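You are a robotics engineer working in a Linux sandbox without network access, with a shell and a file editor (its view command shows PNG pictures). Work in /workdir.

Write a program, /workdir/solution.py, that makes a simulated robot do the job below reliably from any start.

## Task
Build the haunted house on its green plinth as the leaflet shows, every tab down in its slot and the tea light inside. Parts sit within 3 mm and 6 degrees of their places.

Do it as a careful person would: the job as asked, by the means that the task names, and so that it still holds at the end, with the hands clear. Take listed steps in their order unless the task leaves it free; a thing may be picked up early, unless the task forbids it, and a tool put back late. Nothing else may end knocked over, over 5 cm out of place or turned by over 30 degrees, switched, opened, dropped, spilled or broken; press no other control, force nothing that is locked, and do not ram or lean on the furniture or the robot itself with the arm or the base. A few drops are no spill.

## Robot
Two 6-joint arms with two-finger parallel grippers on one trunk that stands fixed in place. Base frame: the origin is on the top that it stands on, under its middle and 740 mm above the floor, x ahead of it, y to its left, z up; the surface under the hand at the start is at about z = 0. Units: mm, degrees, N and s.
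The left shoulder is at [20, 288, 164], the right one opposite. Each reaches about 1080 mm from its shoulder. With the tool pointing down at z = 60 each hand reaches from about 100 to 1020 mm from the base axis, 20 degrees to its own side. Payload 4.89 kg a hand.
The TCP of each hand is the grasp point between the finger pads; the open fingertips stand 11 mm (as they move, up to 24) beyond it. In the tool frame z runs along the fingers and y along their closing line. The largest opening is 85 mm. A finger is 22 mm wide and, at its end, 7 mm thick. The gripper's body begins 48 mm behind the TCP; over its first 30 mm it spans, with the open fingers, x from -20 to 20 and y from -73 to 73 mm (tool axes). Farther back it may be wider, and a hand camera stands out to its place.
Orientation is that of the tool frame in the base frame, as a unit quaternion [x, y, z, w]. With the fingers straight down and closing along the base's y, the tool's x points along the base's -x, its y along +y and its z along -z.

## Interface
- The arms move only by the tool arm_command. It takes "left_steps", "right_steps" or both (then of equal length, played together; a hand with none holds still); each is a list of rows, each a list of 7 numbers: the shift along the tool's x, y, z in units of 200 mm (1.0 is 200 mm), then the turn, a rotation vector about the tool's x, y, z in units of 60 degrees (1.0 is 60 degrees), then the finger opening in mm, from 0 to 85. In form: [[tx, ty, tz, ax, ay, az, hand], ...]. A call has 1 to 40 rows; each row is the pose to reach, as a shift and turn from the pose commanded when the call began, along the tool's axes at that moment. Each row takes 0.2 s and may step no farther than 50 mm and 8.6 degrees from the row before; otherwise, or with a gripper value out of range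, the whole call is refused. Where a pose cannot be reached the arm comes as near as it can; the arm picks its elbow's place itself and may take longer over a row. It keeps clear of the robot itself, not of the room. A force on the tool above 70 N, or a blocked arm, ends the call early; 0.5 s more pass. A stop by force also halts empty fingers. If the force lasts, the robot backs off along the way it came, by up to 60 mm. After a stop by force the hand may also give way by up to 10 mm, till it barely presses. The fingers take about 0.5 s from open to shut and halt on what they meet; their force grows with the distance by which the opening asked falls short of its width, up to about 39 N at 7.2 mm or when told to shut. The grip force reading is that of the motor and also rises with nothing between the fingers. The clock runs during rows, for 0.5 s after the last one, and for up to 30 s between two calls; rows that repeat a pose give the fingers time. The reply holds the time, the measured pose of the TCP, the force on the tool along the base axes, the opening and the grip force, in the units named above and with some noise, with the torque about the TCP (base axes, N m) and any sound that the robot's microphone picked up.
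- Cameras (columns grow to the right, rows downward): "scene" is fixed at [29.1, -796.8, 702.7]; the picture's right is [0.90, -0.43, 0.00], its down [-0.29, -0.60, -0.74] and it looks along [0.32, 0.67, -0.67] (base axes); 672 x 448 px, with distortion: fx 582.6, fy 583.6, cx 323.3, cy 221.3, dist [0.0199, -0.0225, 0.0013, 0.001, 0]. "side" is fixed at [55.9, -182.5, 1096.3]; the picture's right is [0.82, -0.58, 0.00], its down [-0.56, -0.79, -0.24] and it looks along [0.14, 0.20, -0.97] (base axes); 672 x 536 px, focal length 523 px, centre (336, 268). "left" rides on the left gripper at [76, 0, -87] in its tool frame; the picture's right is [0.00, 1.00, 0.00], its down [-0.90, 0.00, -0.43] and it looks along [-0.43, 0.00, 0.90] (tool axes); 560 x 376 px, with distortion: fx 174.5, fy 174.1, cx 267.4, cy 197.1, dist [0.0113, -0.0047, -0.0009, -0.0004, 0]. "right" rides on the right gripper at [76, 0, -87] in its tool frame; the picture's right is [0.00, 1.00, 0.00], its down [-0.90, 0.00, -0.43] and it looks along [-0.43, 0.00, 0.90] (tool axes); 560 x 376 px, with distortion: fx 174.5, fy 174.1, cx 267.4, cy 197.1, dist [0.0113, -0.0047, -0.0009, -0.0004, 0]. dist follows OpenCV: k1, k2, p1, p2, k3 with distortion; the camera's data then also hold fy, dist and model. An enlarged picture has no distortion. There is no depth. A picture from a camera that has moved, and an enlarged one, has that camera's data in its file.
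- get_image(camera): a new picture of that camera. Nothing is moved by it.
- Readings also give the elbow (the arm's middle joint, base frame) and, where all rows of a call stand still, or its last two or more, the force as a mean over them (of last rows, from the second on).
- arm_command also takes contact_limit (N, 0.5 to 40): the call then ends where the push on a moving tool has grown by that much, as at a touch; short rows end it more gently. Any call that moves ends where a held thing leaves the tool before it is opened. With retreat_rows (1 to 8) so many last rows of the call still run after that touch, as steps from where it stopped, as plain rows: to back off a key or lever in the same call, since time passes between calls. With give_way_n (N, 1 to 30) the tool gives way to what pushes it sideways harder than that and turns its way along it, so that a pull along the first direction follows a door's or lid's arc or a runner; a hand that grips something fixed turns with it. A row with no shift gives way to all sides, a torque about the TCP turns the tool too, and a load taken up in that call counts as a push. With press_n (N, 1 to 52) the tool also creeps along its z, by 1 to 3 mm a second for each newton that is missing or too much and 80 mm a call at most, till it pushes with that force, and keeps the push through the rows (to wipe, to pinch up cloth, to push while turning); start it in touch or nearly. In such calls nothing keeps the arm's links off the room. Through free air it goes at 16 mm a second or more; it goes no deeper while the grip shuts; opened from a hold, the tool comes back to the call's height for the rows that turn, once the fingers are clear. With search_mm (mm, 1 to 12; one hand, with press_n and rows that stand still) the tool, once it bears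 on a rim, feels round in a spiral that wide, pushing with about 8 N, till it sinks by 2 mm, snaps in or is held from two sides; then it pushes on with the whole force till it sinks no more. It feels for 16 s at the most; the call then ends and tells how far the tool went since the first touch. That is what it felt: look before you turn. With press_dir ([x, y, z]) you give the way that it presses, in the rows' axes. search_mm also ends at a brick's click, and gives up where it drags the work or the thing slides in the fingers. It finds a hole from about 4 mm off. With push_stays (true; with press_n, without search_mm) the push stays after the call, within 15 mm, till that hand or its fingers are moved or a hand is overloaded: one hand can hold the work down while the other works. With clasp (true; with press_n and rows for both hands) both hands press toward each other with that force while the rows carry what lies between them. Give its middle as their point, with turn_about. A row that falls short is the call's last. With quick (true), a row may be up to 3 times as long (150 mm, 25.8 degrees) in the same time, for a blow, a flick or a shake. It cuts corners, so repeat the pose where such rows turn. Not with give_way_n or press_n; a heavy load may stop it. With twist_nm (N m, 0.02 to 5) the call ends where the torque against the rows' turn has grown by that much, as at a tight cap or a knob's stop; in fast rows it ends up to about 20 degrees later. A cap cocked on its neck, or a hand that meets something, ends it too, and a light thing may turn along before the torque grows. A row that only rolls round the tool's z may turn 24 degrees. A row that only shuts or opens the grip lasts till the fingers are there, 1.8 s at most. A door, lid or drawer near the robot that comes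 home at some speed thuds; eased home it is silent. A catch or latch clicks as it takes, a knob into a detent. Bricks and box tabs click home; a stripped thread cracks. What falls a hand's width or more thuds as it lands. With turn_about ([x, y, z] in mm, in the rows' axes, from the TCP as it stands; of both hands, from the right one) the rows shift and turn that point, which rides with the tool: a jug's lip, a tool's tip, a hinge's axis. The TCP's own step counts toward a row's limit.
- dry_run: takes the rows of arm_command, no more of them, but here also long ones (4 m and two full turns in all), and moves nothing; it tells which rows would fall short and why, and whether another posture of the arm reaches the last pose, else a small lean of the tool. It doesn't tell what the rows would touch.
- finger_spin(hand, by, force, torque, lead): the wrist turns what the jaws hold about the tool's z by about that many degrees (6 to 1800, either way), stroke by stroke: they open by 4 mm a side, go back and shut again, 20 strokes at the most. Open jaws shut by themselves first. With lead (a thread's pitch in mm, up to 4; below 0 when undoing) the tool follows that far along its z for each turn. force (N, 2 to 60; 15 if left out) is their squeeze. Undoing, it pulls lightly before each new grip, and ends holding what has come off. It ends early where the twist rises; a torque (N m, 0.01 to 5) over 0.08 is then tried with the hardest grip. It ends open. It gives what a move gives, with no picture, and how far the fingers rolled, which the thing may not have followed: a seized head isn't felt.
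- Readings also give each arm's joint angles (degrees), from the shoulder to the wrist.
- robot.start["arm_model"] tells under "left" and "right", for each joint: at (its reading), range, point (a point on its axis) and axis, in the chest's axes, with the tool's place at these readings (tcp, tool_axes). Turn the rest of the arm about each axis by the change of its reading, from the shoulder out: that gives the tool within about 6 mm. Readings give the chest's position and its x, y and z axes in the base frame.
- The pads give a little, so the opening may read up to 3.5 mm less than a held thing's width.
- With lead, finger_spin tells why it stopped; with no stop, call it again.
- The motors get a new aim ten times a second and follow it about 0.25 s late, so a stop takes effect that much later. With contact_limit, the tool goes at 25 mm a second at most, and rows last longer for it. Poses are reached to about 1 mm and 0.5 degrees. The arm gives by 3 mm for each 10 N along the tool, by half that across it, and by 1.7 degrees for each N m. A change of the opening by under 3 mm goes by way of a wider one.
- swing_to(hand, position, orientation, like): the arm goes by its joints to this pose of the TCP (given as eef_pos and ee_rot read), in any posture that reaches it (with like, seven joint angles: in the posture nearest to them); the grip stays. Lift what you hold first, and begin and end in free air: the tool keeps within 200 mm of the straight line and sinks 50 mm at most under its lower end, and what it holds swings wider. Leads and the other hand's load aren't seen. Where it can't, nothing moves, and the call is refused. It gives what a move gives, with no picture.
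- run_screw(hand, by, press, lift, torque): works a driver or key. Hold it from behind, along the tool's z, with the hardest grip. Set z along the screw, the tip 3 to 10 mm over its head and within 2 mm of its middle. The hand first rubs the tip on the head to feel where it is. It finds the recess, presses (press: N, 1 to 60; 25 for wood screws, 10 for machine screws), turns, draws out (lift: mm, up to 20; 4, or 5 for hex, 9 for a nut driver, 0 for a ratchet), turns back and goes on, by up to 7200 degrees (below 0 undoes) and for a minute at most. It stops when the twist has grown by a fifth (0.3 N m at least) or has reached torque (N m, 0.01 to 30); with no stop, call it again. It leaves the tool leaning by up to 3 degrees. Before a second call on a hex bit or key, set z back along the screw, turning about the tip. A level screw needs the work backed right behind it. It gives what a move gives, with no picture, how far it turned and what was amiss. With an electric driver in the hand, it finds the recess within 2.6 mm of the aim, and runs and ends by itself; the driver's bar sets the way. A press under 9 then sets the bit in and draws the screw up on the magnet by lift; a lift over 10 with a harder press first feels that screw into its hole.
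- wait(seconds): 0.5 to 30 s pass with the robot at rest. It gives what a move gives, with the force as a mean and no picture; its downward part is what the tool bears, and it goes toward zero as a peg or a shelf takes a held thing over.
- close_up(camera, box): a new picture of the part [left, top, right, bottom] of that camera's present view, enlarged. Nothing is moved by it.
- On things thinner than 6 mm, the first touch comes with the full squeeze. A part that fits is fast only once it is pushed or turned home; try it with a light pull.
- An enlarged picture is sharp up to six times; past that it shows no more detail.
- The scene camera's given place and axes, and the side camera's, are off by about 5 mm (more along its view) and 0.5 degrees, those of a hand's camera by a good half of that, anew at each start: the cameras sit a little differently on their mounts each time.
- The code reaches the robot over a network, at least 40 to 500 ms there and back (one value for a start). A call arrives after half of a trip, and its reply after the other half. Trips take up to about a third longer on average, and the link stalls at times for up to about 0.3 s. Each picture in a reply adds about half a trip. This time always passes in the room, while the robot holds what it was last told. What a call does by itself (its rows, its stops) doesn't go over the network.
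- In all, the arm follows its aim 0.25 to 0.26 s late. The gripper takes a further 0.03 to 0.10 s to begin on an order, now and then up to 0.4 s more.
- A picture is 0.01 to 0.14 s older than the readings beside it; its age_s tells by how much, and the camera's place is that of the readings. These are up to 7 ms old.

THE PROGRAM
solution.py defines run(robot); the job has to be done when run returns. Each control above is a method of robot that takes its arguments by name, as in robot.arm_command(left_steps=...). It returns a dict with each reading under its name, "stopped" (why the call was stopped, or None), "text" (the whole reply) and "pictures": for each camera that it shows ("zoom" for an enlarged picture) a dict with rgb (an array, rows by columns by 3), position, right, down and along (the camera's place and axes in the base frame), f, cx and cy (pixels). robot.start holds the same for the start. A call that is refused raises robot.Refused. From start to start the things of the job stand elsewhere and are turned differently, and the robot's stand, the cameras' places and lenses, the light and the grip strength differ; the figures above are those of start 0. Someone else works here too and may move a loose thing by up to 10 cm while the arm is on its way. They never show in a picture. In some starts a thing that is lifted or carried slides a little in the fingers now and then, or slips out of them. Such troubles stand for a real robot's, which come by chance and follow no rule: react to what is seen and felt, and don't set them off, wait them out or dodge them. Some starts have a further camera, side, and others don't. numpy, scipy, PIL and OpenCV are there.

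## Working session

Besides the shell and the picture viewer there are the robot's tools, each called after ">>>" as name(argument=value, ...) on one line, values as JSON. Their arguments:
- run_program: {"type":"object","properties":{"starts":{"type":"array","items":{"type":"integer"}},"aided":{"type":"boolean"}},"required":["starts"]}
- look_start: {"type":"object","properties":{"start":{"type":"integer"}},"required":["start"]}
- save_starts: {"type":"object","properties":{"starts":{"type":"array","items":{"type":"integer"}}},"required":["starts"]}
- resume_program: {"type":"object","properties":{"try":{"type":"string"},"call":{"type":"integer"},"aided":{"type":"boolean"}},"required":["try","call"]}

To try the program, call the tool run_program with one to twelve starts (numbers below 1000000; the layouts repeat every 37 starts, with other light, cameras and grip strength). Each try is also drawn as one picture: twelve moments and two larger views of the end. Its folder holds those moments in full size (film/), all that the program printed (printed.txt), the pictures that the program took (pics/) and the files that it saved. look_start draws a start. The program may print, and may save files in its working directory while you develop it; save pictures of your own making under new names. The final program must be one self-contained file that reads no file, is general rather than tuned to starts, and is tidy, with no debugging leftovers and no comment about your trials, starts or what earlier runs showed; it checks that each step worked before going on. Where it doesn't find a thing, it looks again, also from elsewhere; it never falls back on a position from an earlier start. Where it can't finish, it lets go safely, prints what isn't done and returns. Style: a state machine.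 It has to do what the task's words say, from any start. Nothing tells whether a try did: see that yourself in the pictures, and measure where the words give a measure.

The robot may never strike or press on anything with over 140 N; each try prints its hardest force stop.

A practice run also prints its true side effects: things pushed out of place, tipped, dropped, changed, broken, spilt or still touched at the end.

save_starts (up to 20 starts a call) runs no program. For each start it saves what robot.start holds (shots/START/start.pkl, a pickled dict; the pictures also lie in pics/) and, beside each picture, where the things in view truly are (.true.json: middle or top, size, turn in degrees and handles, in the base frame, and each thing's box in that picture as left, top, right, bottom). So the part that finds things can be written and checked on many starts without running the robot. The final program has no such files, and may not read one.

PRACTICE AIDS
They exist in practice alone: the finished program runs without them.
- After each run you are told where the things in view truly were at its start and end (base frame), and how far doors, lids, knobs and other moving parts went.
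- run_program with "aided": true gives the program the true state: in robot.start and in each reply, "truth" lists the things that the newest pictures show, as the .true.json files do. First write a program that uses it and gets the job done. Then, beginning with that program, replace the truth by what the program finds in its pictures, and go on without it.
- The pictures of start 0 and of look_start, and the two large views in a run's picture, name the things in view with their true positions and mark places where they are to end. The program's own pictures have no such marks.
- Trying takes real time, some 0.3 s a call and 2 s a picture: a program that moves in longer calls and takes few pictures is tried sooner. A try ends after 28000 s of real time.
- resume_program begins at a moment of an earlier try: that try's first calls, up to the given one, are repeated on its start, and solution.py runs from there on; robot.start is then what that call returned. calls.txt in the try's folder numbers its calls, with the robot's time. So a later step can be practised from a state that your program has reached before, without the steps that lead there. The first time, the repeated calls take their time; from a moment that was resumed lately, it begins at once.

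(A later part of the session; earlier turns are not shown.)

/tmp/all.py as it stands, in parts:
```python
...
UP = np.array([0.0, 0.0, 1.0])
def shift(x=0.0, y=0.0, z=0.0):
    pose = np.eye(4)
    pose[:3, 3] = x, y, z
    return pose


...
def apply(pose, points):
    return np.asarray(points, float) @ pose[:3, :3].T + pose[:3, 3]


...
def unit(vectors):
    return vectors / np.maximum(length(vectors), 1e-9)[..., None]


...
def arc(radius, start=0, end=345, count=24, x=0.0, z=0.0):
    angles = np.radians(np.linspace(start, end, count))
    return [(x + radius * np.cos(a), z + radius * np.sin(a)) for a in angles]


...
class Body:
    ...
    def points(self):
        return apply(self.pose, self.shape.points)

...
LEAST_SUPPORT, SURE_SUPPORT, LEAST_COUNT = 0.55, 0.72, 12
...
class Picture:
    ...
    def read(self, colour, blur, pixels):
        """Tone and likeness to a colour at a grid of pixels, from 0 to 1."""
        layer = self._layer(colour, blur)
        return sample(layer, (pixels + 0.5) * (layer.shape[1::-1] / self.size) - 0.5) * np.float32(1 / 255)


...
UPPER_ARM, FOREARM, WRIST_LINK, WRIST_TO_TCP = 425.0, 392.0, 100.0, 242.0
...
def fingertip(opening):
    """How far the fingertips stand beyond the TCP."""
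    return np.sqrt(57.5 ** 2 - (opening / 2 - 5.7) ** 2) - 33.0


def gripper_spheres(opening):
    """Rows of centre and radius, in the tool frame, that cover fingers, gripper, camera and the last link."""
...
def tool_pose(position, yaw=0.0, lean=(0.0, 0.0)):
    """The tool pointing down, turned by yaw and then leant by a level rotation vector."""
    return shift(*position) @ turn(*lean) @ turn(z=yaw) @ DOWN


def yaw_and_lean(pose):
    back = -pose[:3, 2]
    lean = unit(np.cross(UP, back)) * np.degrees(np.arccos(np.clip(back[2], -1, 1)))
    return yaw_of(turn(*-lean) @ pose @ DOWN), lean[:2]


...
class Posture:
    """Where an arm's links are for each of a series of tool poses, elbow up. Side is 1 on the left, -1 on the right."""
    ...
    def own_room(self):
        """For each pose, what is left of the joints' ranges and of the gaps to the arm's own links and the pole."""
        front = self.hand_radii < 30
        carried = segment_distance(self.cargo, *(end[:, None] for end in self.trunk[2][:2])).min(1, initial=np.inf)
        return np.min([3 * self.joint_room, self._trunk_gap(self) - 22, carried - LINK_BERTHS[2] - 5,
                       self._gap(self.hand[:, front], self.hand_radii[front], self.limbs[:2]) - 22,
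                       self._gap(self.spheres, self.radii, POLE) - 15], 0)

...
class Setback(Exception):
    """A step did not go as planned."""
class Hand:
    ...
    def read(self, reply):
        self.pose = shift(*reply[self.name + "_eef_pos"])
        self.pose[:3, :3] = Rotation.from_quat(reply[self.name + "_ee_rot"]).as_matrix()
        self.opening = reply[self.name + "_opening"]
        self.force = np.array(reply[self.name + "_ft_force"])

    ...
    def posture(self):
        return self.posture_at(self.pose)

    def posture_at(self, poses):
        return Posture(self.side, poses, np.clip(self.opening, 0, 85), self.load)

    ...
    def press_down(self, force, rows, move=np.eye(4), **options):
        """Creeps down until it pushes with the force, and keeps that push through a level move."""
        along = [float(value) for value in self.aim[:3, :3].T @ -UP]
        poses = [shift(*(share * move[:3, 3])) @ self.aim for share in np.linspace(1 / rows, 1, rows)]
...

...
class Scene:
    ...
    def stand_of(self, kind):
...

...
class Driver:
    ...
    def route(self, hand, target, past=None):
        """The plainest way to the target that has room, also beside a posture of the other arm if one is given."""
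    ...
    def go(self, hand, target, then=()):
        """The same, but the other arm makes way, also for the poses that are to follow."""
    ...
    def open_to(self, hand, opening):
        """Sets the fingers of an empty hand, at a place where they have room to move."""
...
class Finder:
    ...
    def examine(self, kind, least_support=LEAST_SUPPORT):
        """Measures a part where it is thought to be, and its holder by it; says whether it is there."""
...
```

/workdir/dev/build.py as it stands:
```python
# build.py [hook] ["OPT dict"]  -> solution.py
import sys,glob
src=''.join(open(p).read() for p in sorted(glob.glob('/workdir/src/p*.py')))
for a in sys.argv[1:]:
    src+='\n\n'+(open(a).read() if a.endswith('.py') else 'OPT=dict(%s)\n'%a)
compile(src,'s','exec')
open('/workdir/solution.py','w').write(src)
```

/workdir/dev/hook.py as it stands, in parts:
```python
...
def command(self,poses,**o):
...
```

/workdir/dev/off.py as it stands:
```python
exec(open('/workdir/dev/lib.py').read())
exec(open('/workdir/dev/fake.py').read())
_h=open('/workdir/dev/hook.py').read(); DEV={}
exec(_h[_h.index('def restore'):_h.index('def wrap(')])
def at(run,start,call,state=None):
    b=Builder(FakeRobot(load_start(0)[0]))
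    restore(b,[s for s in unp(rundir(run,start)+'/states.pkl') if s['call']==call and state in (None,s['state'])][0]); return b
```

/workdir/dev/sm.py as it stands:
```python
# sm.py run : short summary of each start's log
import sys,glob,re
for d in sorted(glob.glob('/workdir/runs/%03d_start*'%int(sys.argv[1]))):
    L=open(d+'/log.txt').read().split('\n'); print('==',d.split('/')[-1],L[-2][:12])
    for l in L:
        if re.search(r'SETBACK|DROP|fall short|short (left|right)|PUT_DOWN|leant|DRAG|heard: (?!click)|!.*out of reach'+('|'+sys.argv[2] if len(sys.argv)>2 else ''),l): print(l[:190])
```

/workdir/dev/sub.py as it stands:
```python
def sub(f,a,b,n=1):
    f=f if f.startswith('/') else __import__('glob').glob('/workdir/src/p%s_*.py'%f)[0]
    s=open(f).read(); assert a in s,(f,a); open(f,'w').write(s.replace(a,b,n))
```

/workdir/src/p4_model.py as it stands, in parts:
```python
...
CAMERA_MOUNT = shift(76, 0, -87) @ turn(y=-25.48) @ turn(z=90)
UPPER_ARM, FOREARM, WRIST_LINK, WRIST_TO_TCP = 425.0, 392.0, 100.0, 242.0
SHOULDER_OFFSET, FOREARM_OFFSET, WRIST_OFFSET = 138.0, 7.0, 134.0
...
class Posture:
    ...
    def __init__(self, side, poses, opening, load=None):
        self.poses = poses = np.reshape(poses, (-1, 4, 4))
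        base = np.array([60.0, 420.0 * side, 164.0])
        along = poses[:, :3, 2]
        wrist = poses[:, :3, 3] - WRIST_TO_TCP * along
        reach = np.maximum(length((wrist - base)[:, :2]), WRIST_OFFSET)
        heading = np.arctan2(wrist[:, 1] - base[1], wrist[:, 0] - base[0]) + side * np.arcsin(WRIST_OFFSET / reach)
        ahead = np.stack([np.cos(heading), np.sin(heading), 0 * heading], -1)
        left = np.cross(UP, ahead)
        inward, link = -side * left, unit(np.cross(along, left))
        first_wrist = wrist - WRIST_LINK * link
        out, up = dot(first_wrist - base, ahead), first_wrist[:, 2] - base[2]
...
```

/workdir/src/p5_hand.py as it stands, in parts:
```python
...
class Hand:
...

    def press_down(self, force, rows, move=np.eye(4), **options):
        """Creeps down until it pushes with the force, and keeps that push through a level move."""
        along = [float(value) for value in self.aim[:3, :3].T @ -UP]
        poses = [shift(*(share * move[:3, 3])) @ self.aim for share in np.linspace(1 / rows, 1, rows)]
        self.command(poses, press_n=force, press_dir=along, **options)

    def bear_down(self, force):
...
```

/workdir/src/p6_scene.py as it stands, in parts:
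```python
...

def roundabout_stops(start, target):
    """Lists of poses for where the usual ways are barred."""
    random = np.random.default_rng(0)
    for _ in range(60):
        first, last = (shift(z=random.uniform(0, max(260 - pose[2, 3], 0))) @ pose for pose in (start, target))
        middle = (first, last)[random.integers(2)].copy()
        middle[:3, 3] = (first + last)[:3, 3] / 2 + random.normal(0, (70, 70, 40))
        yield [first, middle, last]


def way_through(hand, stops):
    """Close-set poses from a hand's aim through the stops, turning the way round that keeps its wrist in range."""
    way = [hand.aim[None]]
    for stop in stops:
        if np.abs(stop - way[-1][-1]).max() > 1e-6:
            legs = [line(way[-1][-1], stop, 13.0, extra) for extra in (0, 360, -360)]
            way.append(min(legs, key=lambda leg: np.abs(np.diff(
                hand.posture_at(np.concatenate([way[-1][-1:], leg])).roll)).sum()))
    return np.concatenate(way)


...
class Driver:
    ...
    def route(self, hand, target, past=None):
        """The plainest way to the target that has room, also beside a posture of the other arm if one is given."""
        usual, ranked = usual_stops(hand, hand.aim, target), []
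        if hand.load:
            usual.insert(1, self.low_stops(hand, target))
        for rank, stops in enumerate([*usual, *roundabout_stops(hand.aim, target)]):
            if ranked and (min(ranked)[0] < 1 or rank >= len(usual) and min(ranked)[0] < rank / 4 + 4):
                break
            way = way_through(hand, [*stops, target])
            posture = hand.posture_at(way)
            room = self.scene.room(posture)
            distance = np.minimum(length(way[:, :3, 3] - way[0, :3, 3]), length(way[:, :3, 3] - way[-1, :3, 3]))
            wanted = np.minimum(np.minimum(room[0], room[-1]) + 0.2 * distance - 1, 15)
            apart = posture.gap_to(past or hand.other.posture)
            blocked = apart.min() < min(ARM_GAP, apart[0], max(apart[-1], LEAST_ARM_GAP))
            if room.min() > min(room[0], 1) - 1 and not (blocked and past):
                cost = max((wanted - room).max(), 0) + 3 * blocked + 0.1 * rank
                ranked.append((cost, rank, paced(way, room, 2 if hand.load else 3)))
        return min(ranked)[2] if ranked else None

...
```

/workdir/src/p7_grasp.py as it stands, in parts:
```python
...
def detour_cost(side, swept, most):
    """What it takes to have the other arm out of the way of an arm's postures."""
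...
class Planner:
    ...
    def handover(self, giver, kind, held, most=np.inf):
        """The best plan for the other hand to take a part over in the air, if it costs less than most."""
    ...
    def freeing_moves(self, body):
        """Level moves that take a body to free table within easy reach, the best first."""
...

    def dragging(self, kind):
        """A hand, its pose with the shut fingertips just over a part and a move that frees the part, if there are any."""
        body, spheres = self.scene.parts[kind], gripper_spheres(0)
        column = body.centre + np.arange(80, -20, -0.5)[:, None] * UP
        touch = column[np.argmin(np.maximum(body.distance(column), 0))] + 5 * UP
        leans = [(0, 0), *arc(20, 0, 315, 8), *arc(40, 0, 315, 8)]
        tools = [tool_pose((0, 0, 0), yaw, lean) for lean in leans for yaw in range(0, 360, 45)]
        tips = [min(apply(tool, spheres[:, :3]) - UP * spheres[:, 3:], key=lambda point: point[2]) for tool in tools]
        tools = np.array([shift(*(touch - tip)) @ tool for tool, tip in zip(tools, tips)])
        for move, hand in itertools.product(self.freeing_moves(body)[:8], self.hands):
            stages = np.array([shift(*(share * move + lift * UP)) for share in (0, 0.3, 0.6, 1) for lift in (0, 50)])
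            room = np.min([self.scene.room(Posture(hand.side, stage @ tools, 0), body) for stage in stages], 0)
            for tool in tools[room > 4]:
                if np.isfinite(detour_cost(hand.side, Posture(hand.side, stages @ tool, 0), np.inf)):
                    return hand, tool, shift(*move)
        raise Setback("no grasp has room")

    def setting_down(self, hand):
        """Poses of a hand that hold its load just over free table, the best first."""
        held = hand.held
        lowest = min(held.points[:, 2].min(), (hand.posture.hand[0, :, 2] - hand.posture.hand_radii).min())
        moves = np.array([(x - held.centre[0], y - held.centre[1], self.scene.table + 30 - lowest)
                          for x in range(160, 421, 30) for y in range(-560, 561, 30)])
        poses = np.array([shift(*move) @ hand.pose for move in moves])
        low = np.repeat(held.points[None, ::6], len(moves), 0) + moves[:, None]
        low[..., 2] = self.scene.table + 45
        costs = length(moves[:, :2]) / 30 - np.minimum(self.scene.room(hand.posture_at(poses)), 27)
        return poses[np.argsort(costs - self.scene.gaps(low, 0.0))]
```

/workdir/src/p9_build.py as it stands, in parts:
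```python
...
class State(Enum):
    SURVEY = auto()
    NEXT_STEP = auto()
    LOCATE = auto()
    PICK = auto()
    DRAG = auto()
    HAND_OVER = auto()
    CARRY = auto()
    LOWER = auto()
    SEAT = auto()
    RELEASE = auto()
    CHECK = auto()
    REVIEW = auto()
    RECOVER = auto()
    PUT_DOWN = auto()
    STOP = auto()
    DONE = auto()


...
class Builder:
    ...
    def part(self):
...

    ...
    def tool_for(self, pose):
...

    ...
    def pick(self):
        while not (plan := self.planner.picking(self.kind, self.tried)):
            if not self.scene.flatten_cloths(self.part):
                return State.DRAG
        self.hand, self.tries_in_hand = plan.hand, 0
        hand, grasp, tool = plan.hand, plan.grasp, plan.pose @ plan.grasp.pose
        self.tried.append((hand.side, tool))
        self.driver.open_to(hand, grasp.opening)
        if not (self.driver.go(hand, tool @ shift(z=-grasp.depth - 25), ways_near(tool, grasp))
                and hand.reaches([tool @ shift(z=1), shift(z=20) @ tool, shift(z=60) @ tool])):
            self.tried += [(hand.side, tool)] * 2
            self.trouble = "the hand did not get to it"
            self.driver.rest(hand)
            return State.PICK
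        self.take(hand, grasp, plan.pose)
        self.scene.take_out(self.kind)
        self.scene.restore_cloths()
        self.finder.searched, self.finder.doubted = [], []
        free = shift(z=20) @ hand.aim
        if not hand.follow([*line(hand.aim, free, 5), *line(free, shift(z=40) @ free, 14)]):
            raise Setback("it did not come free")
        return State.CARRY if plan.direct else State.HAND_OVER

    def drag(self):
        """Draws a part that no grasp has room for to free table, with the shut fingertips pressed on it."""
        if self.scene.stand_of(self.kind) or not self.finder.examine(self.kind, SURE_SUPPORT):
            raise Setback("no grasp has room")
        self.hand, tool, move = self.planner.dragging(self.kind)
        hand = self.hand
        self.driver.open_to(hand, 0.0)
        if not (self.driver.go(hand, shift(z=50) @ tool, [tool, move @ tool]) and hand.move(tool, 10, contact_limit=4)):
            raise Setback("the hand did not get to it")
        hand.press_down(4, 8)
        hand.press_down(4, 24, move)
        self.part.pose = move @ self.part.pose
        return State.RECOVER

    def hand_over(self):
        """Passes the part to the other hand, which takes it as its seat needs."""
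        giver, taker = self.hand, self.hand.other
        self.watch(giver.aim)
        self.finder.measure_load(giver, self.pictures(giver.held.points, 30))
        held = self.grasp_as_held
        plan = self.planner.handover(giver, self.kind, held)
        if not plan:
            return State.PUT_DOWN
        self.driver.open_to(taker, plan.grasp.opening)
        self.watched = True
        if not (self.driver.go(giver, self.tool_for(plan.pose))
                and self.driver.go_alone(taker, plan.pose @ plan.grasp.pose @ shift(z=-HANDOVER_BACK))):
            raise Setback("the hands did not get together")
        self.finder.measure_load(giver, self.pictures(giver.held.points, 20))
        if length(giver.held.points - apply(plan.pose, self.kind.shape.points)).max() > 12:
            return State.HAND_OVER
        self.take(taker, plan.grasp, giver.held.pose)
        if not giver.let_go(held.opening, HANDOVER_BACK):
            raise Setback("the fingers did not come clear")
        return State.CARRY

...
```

```bash
cd /workdir; cat > /tmp/ed.py <<'E'
exec(open('dev/sub.py').read())
s=open('src/p7_grasp.py').read(); a=s.index('    def dragging('); b=s.index('    def setting_down(')
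sub('7',s[a:b],'''    def pushing(self, body):
        """A hand, its pose with the shut fingertips just over an edge of a body, and a push that frees the body."""
        spheres, leans = gripper_spheres(0), [(0, 0), *arc(20, 0, 315, 8), *arc(40, 0, 315, 8)]
        tools = np.array([tool_pose((0, 0, 0), yaw, lean) for lean in leans for yaw in range(0, 360, 45)])
        tools = tools @ shift(z=-fingertip(0))
        tools[:, 2, 3] -= [(apply(tool, spheres[:, :3])[:, 2] - spheres[:, 3]).min() for tool in tools]
        for move in self.freeing_moves(body):
            ahead, offsets = unit(move), body.points - body.centre
            edge = body.points[np.argmin(offsets @ (ahead - 0.1 * UP) + 2 * np.abs(offsets @ np.cross(UP, ahead)))]
            starts, push = shift(*(edge - 18 * ahead + 4 * UP)) @ tools, move + 8 * ahead
            stages = np.array([shift(*(share * push + lift * UP)) for share in (0, 0.3, 0.6, 1) for lift in (0, 50)])
            for hand in self.hands:
                room = [self.scene.room(Posture(hand.side, stage @ starts, 0), body) for stage in stages]
                for start in starts[np.min([*room, self.scene.room(Posture(hand.side, starts, 0))], 0) > 3]:
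                    if np.isfinite(detour_cost(hand.side, Posture(hand.side, stages @ start, 0), np.inf)):
                        return hand, start, shift(*push)
        raise Setback("no grasp has room")

''')
s=open('src/p9_build.py').read(); a=s.index('    def drag('); b=s.index('    def hand_over(')
sub('9',s[a:b],'''    def push(self):
        """Pushes a part that no grasp has room for to free table, with the shut fingertips."""
        if self.scene.stand_of(self.kind) or not self.finder.examine(self.kind, SURE_SUPPORT):
            raise Setback("no grasp has room")
        hand, start, move = self.planner.pushing(self.part)
        self.hand = hand
        self.driver.open_to(hand, 0.0)
        if not (self.driver.go(hand, shift(z=50) @ start, [start, move @ start]) and hand.move(start, contact_limit=4)):
            raise Setback("the hand did not get to it")
        hand.move(shift(z=-11) @ start, 2, contact_limit=3)
        hand.move(shift(z=1.5) @ hand.aim)
        hand.move(move @ hand.aim, 10, contact_limit=6)
        self.part.pose = move @ self.part.pose
        return State.RECOVER

''')
sub('9','    DRAG = auto()','    PUSH = auto()'); sub('9','State.DRAG','State.PUSH')
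sub('5','''    def press_down(self, force, rows, move=np.eye(4), **options):
        """Creeps down until it pushes with the force, and keeps that push through a level move."""
        along = [float(value) for value in self.aim[:3, :3].T @ -UP]
        poses = [shift(*(share * move[:3, 3])) @ self.aim for share in np.linspace(1 / rows, 1, rows)]
        self.command(poses, press_n=force, press_dir=along, **options)
''','''    def press_down(self, force, rows, **options):
        """Creeps down until it pushes with the force."""
        along = [float(value) for value in self.aim[:3, :3].T @ -UP]
        self.command([self.aim] * rows, press_n=force, press_dir=along, **options)
''')
sub('6','''    for _ in range(60):
        first, last = (shift(z=random.uniform(0, max(260 - pose[2, 3], 0))) @ pose for pose in (start, target))
''','''    for aside in (0, 0, 70) * 30:
        first, last = (shift(*random.normal(0, aside, 2), random.uniform(0, max(260 - pose[2, 3], 0))) @ pose
                       for pose in (start, target))
''')
E
python3 /tmp/ed.py; export OMP_NUM_THREADS=1; cat > /tmp/y4.py <<'E'
exec(open('/workdir/dev/off.py').read())
b=at(28,26,409,'pick'); sc=b.scene; k=b.kind; t=time.time()
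print(b.planner.freeing_moves(b.part)[:8].round())
h,tool,move=b.planner.pushing(b.part); print(h.name,tool[:3,3],yaw_and_lean(tool),move[:3,3],time.time()-t)
for c in (725,745):
  b=at(30,26,c,'hand_over'); p=b.planner.handover(b.hand,b.kind,b.grasp_as_held); t=time.time(); print(sc.room(b.hand.posture)); w=b.driver.route(b.hand,b.tool_for(p.pose)); print(None if w is None else (len(w),b.scene.room(b.hand.posture_at(w)).round()),time.time()-t)
E
python3 /tmp/y4.py
```

```text
[[  36. -135.    0.]
 [  -0. -140.    0.]
 [ -36. -135.    0.]
 [  23.  -87.    0.]
 [  -0.  -90.    0.]
 [ -50.    0.    0.]
 [ -64.   64.    0.]
 [ -90.    0.    0.]]
left [ 185.94 -454.3    40.  ] (np.float64(180.0), array([-14.14,  14.14])) [15.01 56.02  0.  ] 8.730144500732422
[16.68]
None 6.055244207382202
[-13.83]
(45, array([-13., -11.,  -8.,  -2.,   5.,  14.,  23.,  27.,  27.,  25.,  27.,  32.,  36.,  39.,  40.,  40.,  40.,  40.,  40.,  40.,  40.,  40.,  40.,  40.,  40.,  36.,  28.,
        21.,  16.,  14.,  13.,  12.,  13.,  13.,  15.,  17.,  21.,  28.,  34.,  40.,  40.,  40.,  40.,  35.,  26.])) 2.490100860595703
```

```bash
cd /workdir; cat > /tmp/ed.py <<'E'
exec(open('dev/sub.py').read())
s=open('src/p6_scene.py').read(); a=s.index('def roundabout_stops('); b=s.index('def way_through(')
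sub('6',s[a:b],'''def roundabout_stops(hand, start, target):
    """Lists of poses for where the usual ways are barred: up and away from the arm's foot, then by a random place."""
    random = np.random.default_rng(0)
    for outward in (0, 150) * 45:
        first, last = (shift(*random.uniform(0, outward) * unit(pose[:2, 3] - ARM_FOOT[:2] * (1, hand.side)),
                             random.uniform(0, max(260 - pose[2, 3], 0))) @ pose for pose in (start, target))
        middle = (first, last)[random.integers(2)].copy()
        middle[:3, 3] = (first + last)[:3, 3] / 2 + random.normal(0, (70, 70, 40))
        yield [first, middle, last]


''')
sub('6','roundabout_stops(hand.aim, target)','roundabout_stops(hand, hand.aim, target)')
sub('4','''        base = np.array([60.0, 420.0 * side, 164.0])
''','''        base = ARM_FOOT * (1, side, 1)
''')
sub('4','''UPPER_ARM, FOREARM,''','''ARM_FOOT = np.array([60.0, 420.0, 164.0])  # where the left arm's first two axes meet
UPPER_ARM, FOREARM,''')
E
python3 /tmp/ed.py; export OMP_NUM_THREADS=1; cat > /tmp/y4.py <<'E'
exec(open('/workdir/dev/off.py').read())
for c in (725,745):
  b=at(30,26,c,'hand_over'); sc=b.scene; p=b.planner.handover(b.hand,b.kind,b.grasp_as_held); t=time.time(); print(sc.room(b.hand.posture)); w=b.driver.route(b.hand,b.tool_for(p.pose)); print(None if w is None else (len(w),b.scene.room(b.hand.posture_at(w)).round()),time.time()-t)
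  if w is None:
    T=b.tool_for(p.pose); print(yaw_and_lean(b.hand.aim),yaw_and_lean(T),b.hand.posture.roll,b.hand.posture_at(T).roll)
    for st in list(roundabout_stops(b.hand,b.hand.aim,T))[1:12:2]:
        w=way_through(b.hand,[*st,T]); P=b.hand.posture_at(w); r=sc.room(P); k=r.argmin(); print(len(w),k,r[k].round(),P.joint_room[k].round(),P.own_room()[k].round(),w[k][:3,3].round(),P.roll[k].round())
E
python3 /tmp/y4.py
```

```text
[16.68]
(42, array([17., 16., 21., 25., 23., 18., 17., 22., 25., 27., 37., 40., 40., 40., 40., 40., 40., 40., 40., 40., 40., 40., 40., 40., 40., 40., 40., 40., 40., 40., 40., 40.,
       40., 40., 40., 40., 40., 40., 40., 40., 35., 25.])) 1.1902365684509277
[-13.83]
(45, array([-13.,  -7.,   1.,   9.,  19.,  27.,  28.,  29.,  29.,  30.,  32.,  34.,  36.,  30.,  27.,  24.,  25.,  30.,  39.,  40.,  40.,  40.,  40.,  40.,  40.,  40.,  40.,
        40.,  40.,  40.,  40.,  40.,  40.,  40.,  40.,  40.,  40.,  40.,  40.,  40.,  40.,  40.,  40.,  38.,  26.])) 0.8571898937225342
```

```bash
cd /workdir; python3 dev/build.py dev/hook.py "most=18,drop=['back gable','right side wall','door gable','tree','gravestone'],when=(0.05,.95)"
```

```text
(no output)
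```

>>> run_program(starts=[29,30,31,32])

```text
start 29: the program ran to its end; ended at 2007 s after 657 calls; force stops 0; side effects: hs front on the floor; picture: runs/031_start29/film.png
truly, at the start (base frame, mm): house plinth middle [233.0, 15.0, 15.0], turned 176.0 degrees; back gable middle [285.0, 390.0, 67.0], turned -88.0 degrees; side wall middle [211.0, 388.0, 44.0], turned -88.0 degrees; door gable middle [290.0, 270.0, 67.0], turned -88.0 degrees; bare tree middle [310.0, -315.0, 54.0], turned -90.0 degrees; ghost figure middle [310.0, -398.0, 41.0], turned -90.0 degrees; gravestone middle [236.0, -400.0, 32.0], turned -90.0 degrees; picket fence middle [236.0, -318.0, 27.0], turned -90.0 degrees; side wall middle [216.0, 268.0, 44.0], turned -88.0 degrees; battery tea light middle [321.0, 481.0, 18.0], turned -99.0 degrees; house roof middle [176.0, -184.0, 48.0], turned 27.0 degrees; purple t-shirt middle [482.0, -405.0, 36.0], its own corners (two of the hem, then the upper outer ends) [[482.0, -325.0, 2.0], [493.0, -398.0, 2.0], [390.0, -452.0, 1.0], [565.0, -350.0, 1.0]], the middle of its top edge [469.0, -487.0, 5.0], 19% lying open; orange t-shirt middle [478.0, 425.0, 36.0], its own corners (two of the hem, then the upper outer ends) [[478.0, 345.0, 2.0], [467.0, 418.0, 2.0], [570.0, 472.0, 1.0], [395.0, 370.0, 1.0]], the middle of its top edge [491.0, 507.0, 5.0], 20% lying open
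truly, at the end (base frame, mm): house plinth middle [233.0, 15.0, 15.0], turned 176.0 degrees; back gable middle [251.0, -48.0, 75.0], turned -4.0 degrees; side wall middle [211.0, -7.0, 52.0], turned -95.0 degrees; door gable middle [118.0, 28.0, -737.0], turned -177.0 degrees; bare tree middle [310.0, -315.0, 54.0], turned -90.0 degrees; ghost figure middle [310.0, -398.0, 41.0], turned -90.0 degrees; gravestone middle [236.0, -400.0, 32.0], turned -90.0 degrees; picket fence middle [236.0, -318.0, 27.0], turned -90.0 degrees; side wall middle [296.0, -13.0, 52.0], turned -94.0 degrees; battery tea light middle [254.0, -10.0, 42.0], turned 165.0 degrees; house roof middle [176.0, -184.0, 48.0], turned 27.0 degrees; purple t-shirt middle [482.0, -405.0, 36.0], its own corners (two of the hem, then the upper outer ends) [[482.0, -325.0, 2.0], [493.0, -398.0, 2.0], [390.0, -452.0, 1.0], [565.0, -350.0, 1.0]], the middle of its top edge [469.0, -487.0, 5.0], 19% lying open; orange t-shirt middle [478.0, 425.0, 36.0], its own corners (two of the hem, then the upper outer ends) [[478.0, 345.0, 2.0], [467.0, 418.0, 2.0], [570.0, 472.0, 1.0], [395.0, 370.0, 1.0]], the middle of its top edge [491.0, 507.0, 5.0], 20% lying open; figure holder middle [273.0, -280.0, 8.0], turned -90.0 degrees; wall holder middle [253.0, 289.0, 8.0], turned -88.0 degrees; haunted house leaflet middle [588.0, 30.0, 133.0], turned -101.0 degrees
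Not done: door gable, roof, ghost, tree, fence, gravestone (it was not found).
setbacks: ['carry back gable: it slipped out of the fingers', 'carry right side wall: it slipped out of the fingers', 'carry door gable: it slipped out of the fingers', 'locate door gable: it was not found', 'locate door gable: it was not found', 'locate door gable: it was not found', 'locate door gable: it was not found', 'locate door gable: it was not found']

start 30: the program ran to its end; ended at 1762 s after 606 calls; force stops 0; side effects: none; picture: runs/031_start30/film.png
truly, at the start (base frame, mm): house plinth middle [218.0, 46.0, 15.0], turned 5.0 degrees; back gable middle [310.0, 450.0, 67.0], turned -90.0 degrees; side wall middle [236.0, 450.0, 44.0], turned -90.0 degrees; door gable middle [310.0, 330.0, 67.0], turned -90.0 degrees; bare tree middle [312.0, -267.0, 54.0], turned -94.0 degrees; ghost figure middle [306.0, -349.0, 41.0], turned -94.0 degrees; gravestone middle [232.0, -346.0, 32.0], turned -94.0 degrees; picket fence middle [237.0, -264.0, 27.0], turned -94.0 degrees; side wall middle [236.0, 330.0, 44.0], turned -90.0 degrees; battery tea light middle [371.0, 282.0, 18.0], turned 28.0 degrees; house roof middle [310.0, -126.0, 48.0], turned 177.0 degrees; haunted house leaflet middle [624.0, 71.0, 133.0], turned -90.0 degrees; purple t-shirt middle [482.0, -355.0, 36.0], its own corners (two of the hem, then the upper outer ends) [[482.0, -275.0, 2.0], [493.0, -348.0, 2.0], [390.0, -402.0, 1.0], [565.0, -300.0, 1.0]], the middle of its top edge [469.0, -437.0, 5.0], 19% lying open; orange t-shirt middle [478.0, 475.0, 36.0], its own corners (two of the hem, then the upper outer ends) [[478.0, 395.0, 2.0], [467.0, 468.0, 2.0], [570.0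, 522.0, 1.0], [395.0, 420.0, 1.0]], the middle of its top edge [491.0, 557.0, 5.0], 20% lying open; figure holder middle [277.0, -229.0, 8.0], turned -94.0 degrees; wall holder middle [273.0, 350.0, 8.0], turned -90.0 degrees
truly, at the end (base frame, mm): house plinth middle [218.0, 46.0, 15.0], turned 5.0 degrees; back gable middle [191.0, 105.0, 75.0], turned 5.0 degrees; side wall middle [197.0, 448.0, 14.0], turned -88.0 degrees; door gable middle [320.0, 333.0, 67.0], turned -88.0 degrees; bare tree middle [312.0, -267.0, 54.0], turned -94.0 degrees; ghost figure middle [306.0, -349.0, 41.0], turned -94.0 degrees; gravestone middle [232.0, -346.0, 32.0], turned -94.0 degrees; picket fence middle [237.0, -264.0, 27.0], turned -94.0 degrees; side wall middle [152.0, 64.0, 52.0], turned -84.0 degrees; battery tea light middle [194.0, 68.0, 42.0], turned -14.0 degrees; house roof middle [310.0, -126.0, 48.0], turned 177.0 degrees; purple t-shirt middle [482.0, -355.0, 36.0], its own corners (two of the hem, then the upper outer ends) [[482.0, -275.0, 2.0], [493.0, -348.0, 2.0], [390.0, -402.0, 1.0], [565.0, -300.0, 1.0]], the middle of its top edge [469.0, -437.0, 5.0], 19% lying open; wall holder middle [277.0, 351.0, 8.0], turned -88.0 degrees; figure holder middle [277.0, -229.0, 8.0], turned -94.0 degrees; orange t-shirt middle [478.0, 475.0, 36.0], its own corners (two of the hem, then the upper outer ends) [[478.0, 395.0, 2.0], [467.0, 468.0, 2.0], [570.0, 522.0, 1.0], [395.0, 420.0, 1.0]], the middle of its top edge [491.0, 557.0, 5.0], 20% lying open; haunted house leaflet middle [624.0, 71.0, 133.0], turned -90.0 degrees
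Not done: right side wall, door gable, roof, ghost, tree, fence, gravestone (the fingers did not get hold of it).
setbacks: ['carry back gable: it slipped out of the fingers', 'carry right side wall: it slipped out of the fingers', 'pick right side wall: the fingers did not get hold of it', 'pick right side wall: the fingers did not get hold of it', 'pick right side wall: the fingers did not get hold of it', 'pick right side wall: the fingers did not get hold of it', 'locate right side wall: it was not found', 'pick right side wall: the fingers did not get hold of it', 'pick right side wall: the fingers did not get hold of it']

start 31: the program ran to its end; ended at 2810 s after 1083 calls; force stops 0; side effects: none; picture: runs/031_start31/film.png
truly, at the start (base frame, mm): house plinth middle [192.0, -7.0, 15.0], turned -3.0 degrees; back gable middle [284.0, 395.0, 67.0], turned -85.0 degrees; side wall middle [210.0, 389.0, 44.0], turned -85.0 degrees; door gable middle [294.0, 276.0, 67.0], turned -85.0 degrees; bare tree middle [310.0, -315.0, 54.0], turned -90.0 degrees; ghost figure middle [310.0, -398.0, 41.0], turned -90.0 degrees; gravestone middle [236.0, -400.0, 32.0], turned -90.0 degrees; picket fence middle [236.0, -318.0, 27.0], turned -90.0 degrees; side wall middle [220.0, 270.0, 44.0], turned -85.0 degrees; battery tea light middle [391.0, 233.0, 18.0], turned -81.0 degrees; house roof middle [396.0, -99.0, 40.0], turned 123.0 degrees; haunted house leaflet middle [588.0, 30.0, 133.0], turned -91.0 degrees; purple t-shirt middle [482.0, -405.0, 36.0], its own corners (two of the hem, then the upper outer ends) [[482.0, -325.0, 2.0], [493.0, -398.0, 2.0], [390.0, -452.0, 1.0], [565.0, -350.0, 1.0]], the middle of its top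 edge [469.0, -487.0, 5.0], 19% lying open; orange t-shirt middle [478.0, 425.0, 36.0], its own corners (two of the hem, then the upper outer ends) [[478.0, 345.0, 2.0], [467.0, 418.0, 2.0], [570.0, 472.0, 1.0], [395.0, 370.0, 1.0]], the middle of its top edge [491.0, 507.0, 5.0], 20% lying open; figure holder middle [273.0, -280.0, 8.0], turned -90.0 degrees
truly, at the end (base frame, mm): house plinth middle [192.0, -7.0, 15.0], turned -3.0 degrees; back gable middle [174.0, 56.0, 75.0], turned -4.0 degrees; side wall middle [214.0, 16.0, 52.0], turned -93.0 degrees; door gable middle [169.0, -19.0, 75.0], turned -3.0 degrees; bare tree middle [267.0, 34.0, 62.0], turned 177.0 degrees; ghost figure middle [259.0, -23.0, 49.0], turned 177.0 degrees; gravestone middle [223.0, -69.0, 40.0], turned -4.0 degrees; picket fence middle [130.0, -63.0, 35.0], turned 177.0 degrees; side wall middle [129.0, 21.0, 52.0], turned -93.0 degrees; battery tea light middle [172.0, 18.0, 42.0], turned -135.0 degrees; house roof middle [172.0, 20.0, 123.0], turned 177.0 degrees; purple t-shirt middle [482.0, -405.0, 36.0], its own corners (two of the hem, then the upper outer ends) [[482.0, -325.0, 2.0], [493.0, -398.0, 2.0], [390.0, -452.0, 1.0], [565.0, -350.0, 1.0]], the middle of its top edge [469.0, -487.0, 5.0], 19% lying open; orange t-shirt middle [478.0, 425.0, 36.0], its own corners (two of the hem, then the upper outer ends) [[478.0, 345.0, 2.0], [467.0, 418.0, 2.0], [570.0, 472.0, 1.0], [395.0, 370.0, 1.0]], the middle of its top edge [491.0, 507.0, 5.0], 20% lying open; figure holder middle [274.0, -280.0, 8.0], turned -90.0 degrees; wall holder middle [256.0, 292.0, 8.0], turned -85.0 degrees; haunted house leaflet middle [588.0, 30.0, 133.0], turned -91.0 degrees
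The haunted house is built.
setbacks: ['pick back gable: it slipped out of the fingers', 'carry back gable: it slipped out of the fingers', 'carry right side wall: it slipped out of the fingers', 'carry door gable: it slipped out of the fingers', 'carry tree: it slipped out of the fingers', 'carry gravestone: it slipped out of the fingers', 'locate gravestone: it was not found', 'locate gravestone: it was not found', 'locate gravestone: it was not found', 'hand_over gravestone: it slipped out of the fingers']

start 32: the program ran to its end; ended at 2335 s after 907 calls; force stops 0; side effects: none; picture: runs/031_start32/film.png
truly, at the start (base frame, mm): house plinth middle [208.0, -58.0, 15.0], turned 8.0 degrees; back gable middle [310.0, 350.0, 67.0], turned -90.0 degrees; side wall middle [236.0, 350.0, 44.0], turned -90.0 degrees; door gable middle [310.0, 230.0, 67.0], turned -90.0 degrees; bare tree middle [310.0, -365.0, 54.0], turned -90.0 degrees; ghost figure middle [310.0, -448.0, 41.0], turned -90.0 degrees; gravestone middle [236.0, -450.0, 32.0], turned -90.0 degrees; picket fence middle [236.0, -368.0, 27.0], turned -90.0 degrees; side wall middle [236.0, 230.0, 44.0], turned -90.0 degrees; battery tea light middle [353.0, 88.0, 18.0], turned -14.0 degrees; house roof middle [273.0, -245.0, 56.0], turned -90.0 degrees; haunted house leaflet middle [606.0, -33.0, 133.0], turned -85.0 degrees
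truly, at the end (base frame, mm): house plinth middle [208.0, -58.0, 15.0], turned 8.0 degrees; back gable middle [177.0, 0.0, 75.0], turned 8.0 degrees; side wall middle [225.0, -32.0, 52.0], turned 98.0 degrees; door gable middle [188.0, -74.0, 75.0], turned -172.0 degrees; bare tree middle [273.0, -4.0, 62.0], turned 8.0 degrees; ghost figure middle [277.0, -61.0, 49.0], turned -172.0 degrees; gravestone middle [236.0, -450.0, 32.0], turned -90.0 degrees; picket fence middle [158.0, -126.0, 35.0], turned -172.0 degrees; side wall middle [141.0, -43.0, 52.0], turned -82.0 degrees; battery tea light middle [182.0, -38.0, 42.0], turned -39.0 degrees; house roof middle [183.0, -37.0, 123.0], turned 8.0 degrees; orange t-shirt middle [478.0, 375.0, 36.0], its own corners (two of the hem, then the upper outer ends) [[478.0, 295.0, 2.0], [467.0, 368.0, 2.0], [570.0, 422.0, 1.0], [395.0, 320.0, 1.0]], the middle of its top edge [491.0, 457.0, 5.0], 20% lying open; wall holder middle [272.0, 250.0, 8.0], turned -90.0 degrees; figure holder middle [273.0, -330.0, 8.0], turned -90.0 degrees; purple t-shirt middle [482.0, -455.0, 36.0], its own corners (two of the hem, then the upper outer ends) [[482.0, -375.0, 2.0], [493.0, -448.0, 2.0], [390.0, -502.0, 1.0], [565.0, -400.0, 1.0]], the middle of its top edge [469.0, -537.0, 5.0], 19% lying open; haunted house leaflet middle [606.0, -33.0, 133.0], turned -85.0 degrees
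Not done: gravestone (it was not found).
setbacks: ['carry back gable: it slipped out of the fingers', 'carry right side wall: it slipped out of the fingers', 'carry door gable: it slipped out of the fingers', 'carry tree: it slipped out of the fingers', 'carry gravestone: it slipped out of the fingers', 'locate gravestone: it was not found', 'locate gravestone: it was not found', 'locate gravestone: it was not found', 'locate gravestone: it was not found', 'locate gravestone: it was not found', 'locate gravestone: it was not found', 'locate gravestone: it was not found']
```

```bash
cd /workdir; python3 dev/sm.py 31 "PUSH" | grep -v "slipped out" | cut -c1-170 | head -90
```

```text
== 031_start29  1986 c653 S
  261 c91   DEV DROP at [284.4 390.1 200.4]
  551 c206   DEV DROP at [212.  218.1 138.1]
  853 c313       ! arm_command {} None heard: thud
  853 c313   DEV DROP at [262.4  92.2 169.2]
  983 c352 PUSH DOOR GABLE
 1009 c361       short left [ 0.23 -0.91 -1.59 -0.23 -0.11  0.11] [154.6 123.8  23.8] [-0.1  0.4  0. ]
 1150 c406 PUSH DOOR GABLE
 1169 c414       short left [-0.57  0.11 -0.99  0.24 -0.08 -0.16] [102.5 117.6  23.8] [ 0.5 -0.5  0.2]
 1181 c417       ! arm_command {'contact_limit': 15} None heard: thud, thud, thud
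 1344 c466   SETBACK it was not found
 1483 c504   SETBACK it was not found
 1602 c539   SETBACK it was not found
 1728 c576   SETBACK it was not found
 1855 c615   SETBACK it was not found
== 031_start30  1747 c604 S
  252 c90       ! arm_command {} None heard: thud
  252 c90   DEV DROP at [273.5 348.4 213.4]
  589 c222       ! arm_command {} None heard: thud
  589 c222   DEV DROP at [236.  436.2 196.8]
  726 c267       short left [ 0.13 -0.39 -9.58  0.02  0.19  0.19] [207.7 449.   30.6] [ 0.7 -0.9  1.5]
  729 c269   SETBACK the fingers did not get hold of it
  883 c317       short left [ -0.31   1.68 -10.36  -0.13   0.13   0.24] [208.8 450.5  30.6] [0.6 0.2 2.2]
  886 c319   SETBACK the fingers did not get hold of it
 1046 c370       short left [ 0.48  0.63 -9.6  -0.07 -0.01  0.17] [208.3 448.   30.5] [ 0.8 -0.3  1.6]
 1048 c372   SETBACK the fingers did not get hold of it
 1205 c423       short left [-0.21 -0.25 -9.87  0.1  -0.14 -0.16] [208.7 448.9  30.5] [ 0.8 -0.1  1.7]
 1208 c425   SETBACK the fingers did not get hold of it
 1336 c467   SETBACK it was not found
 1482 c515   SETBACK the fingers did not get hold of it
 1630 c565       short left [ 0.44 -0.42 -6.73 -0.08 -0.1  -0.02] [206.7 449.   27.7] [-0.3 -0.7  0.3]
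 1633 c567   SETBACK the fingers did not get hold of it
== 031_start31  2796 c1081 
  244 c91       short left [ 0.22  0.41 69.61 -0.22 -0.14 -0.03] [283.6 395.8 171.1] [-0.2 -0.5 -0.4]
  352 c128 PUSH BACK GABLE
  389 c139       ! arm_command {'contact_limit': 6} None left hand out of reach, approached as far as the arm can: row 11 (row 11: the arm would meet the robot's body; sh
  389 c139       short left [ 39.48 -23.38 -15.99   0.1   -0.12  -0.03] [258.  416.6  84.8] [ 0.9  1.1 -0.5]
  599 c224   DEV DROP at [356.6  89.1 146.9]
  928 c370   DEV DROP at [209.8 253.4 139.4]
 1216 c481   DEV DROP at [228.2 107.2 188.2]
 1610 c657   DEV DROP at [ 307.8 -247.3  151.7]
 1946 c801   DEV DROP at [ 240.5 -390.1  128.8]
 2085 c845   SETBACK it was not found
 2225 c886   SETBACK it was not found
 2362 c922   SETBACK it was not found
== 031_start32  2318 c904 S
  232 c89       ! arm_command {} None heard: thud
  232 c89   DEV DROP at [270.1 248.  207.2]
  502 c211   DEV DROP at [226.1 108.6 136.2]
  754 c317   DEV DROP at [212.4 -37.6 256.5]
 1131 c480   DEV DROP at [ 303.7 -112.7  156.3]
 1469 c624   DEV DROP at [ 240.6 -436.1  109. ]
 1581 c663   SETBACK it was not found
 1685 c697   SETBACK it was not found
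 1788 c730   SETBACK it was not found
 1900 c767   SETBACK it was not found
 2001 c801   SETBACK it was not found
 2123 c839   SETBACK it was not found
 2239 c877   SETBACK it was not found
```

```bash
cd /workdir; ls; ls src dev; wc -l src/*; ls runs | tail -20
```

```text
dev
pics
runs
shots
solution.py
src
start0
dev:
base.py
bench.py
build.py
e1.py
e10.py
e11.py
e12.py
e13.py
e2.py
e3.py
e4.py
e5.py
e6.py
e7.py
e8.py
e9.py
fake.py
hook.py
lib.py
mos.py
off.py
show.py
sm.py
sub.py
util.py

src:
p1_geometry.py
p2_kit.py
p3_vision.py
p4_model.py
p5_hand.py
p6_scene.py
p7_grasp.py
p8_finder.py
p9_build.py
   224 src/p1_geometry.py
    92 src/p2_kit.py
   398 src/p3_vision.py
   137 src/p4_model.py
   132 src/p5_hand.py
   260 src/p6_scene.py
   267 src/p7_grasp.py
   227 src/p8_finder.py
   332 src/p9_build.py
  2069 total
025_start65
025_start72
026_start39
026_start44
026_start48
026_start57
027_start12
027_start14
027_start17
027_start18
028_start21
028_start22
028_start26
028_start27
029_start26
030_start26
031_start29
031_start30
031_start31
031_start32
```

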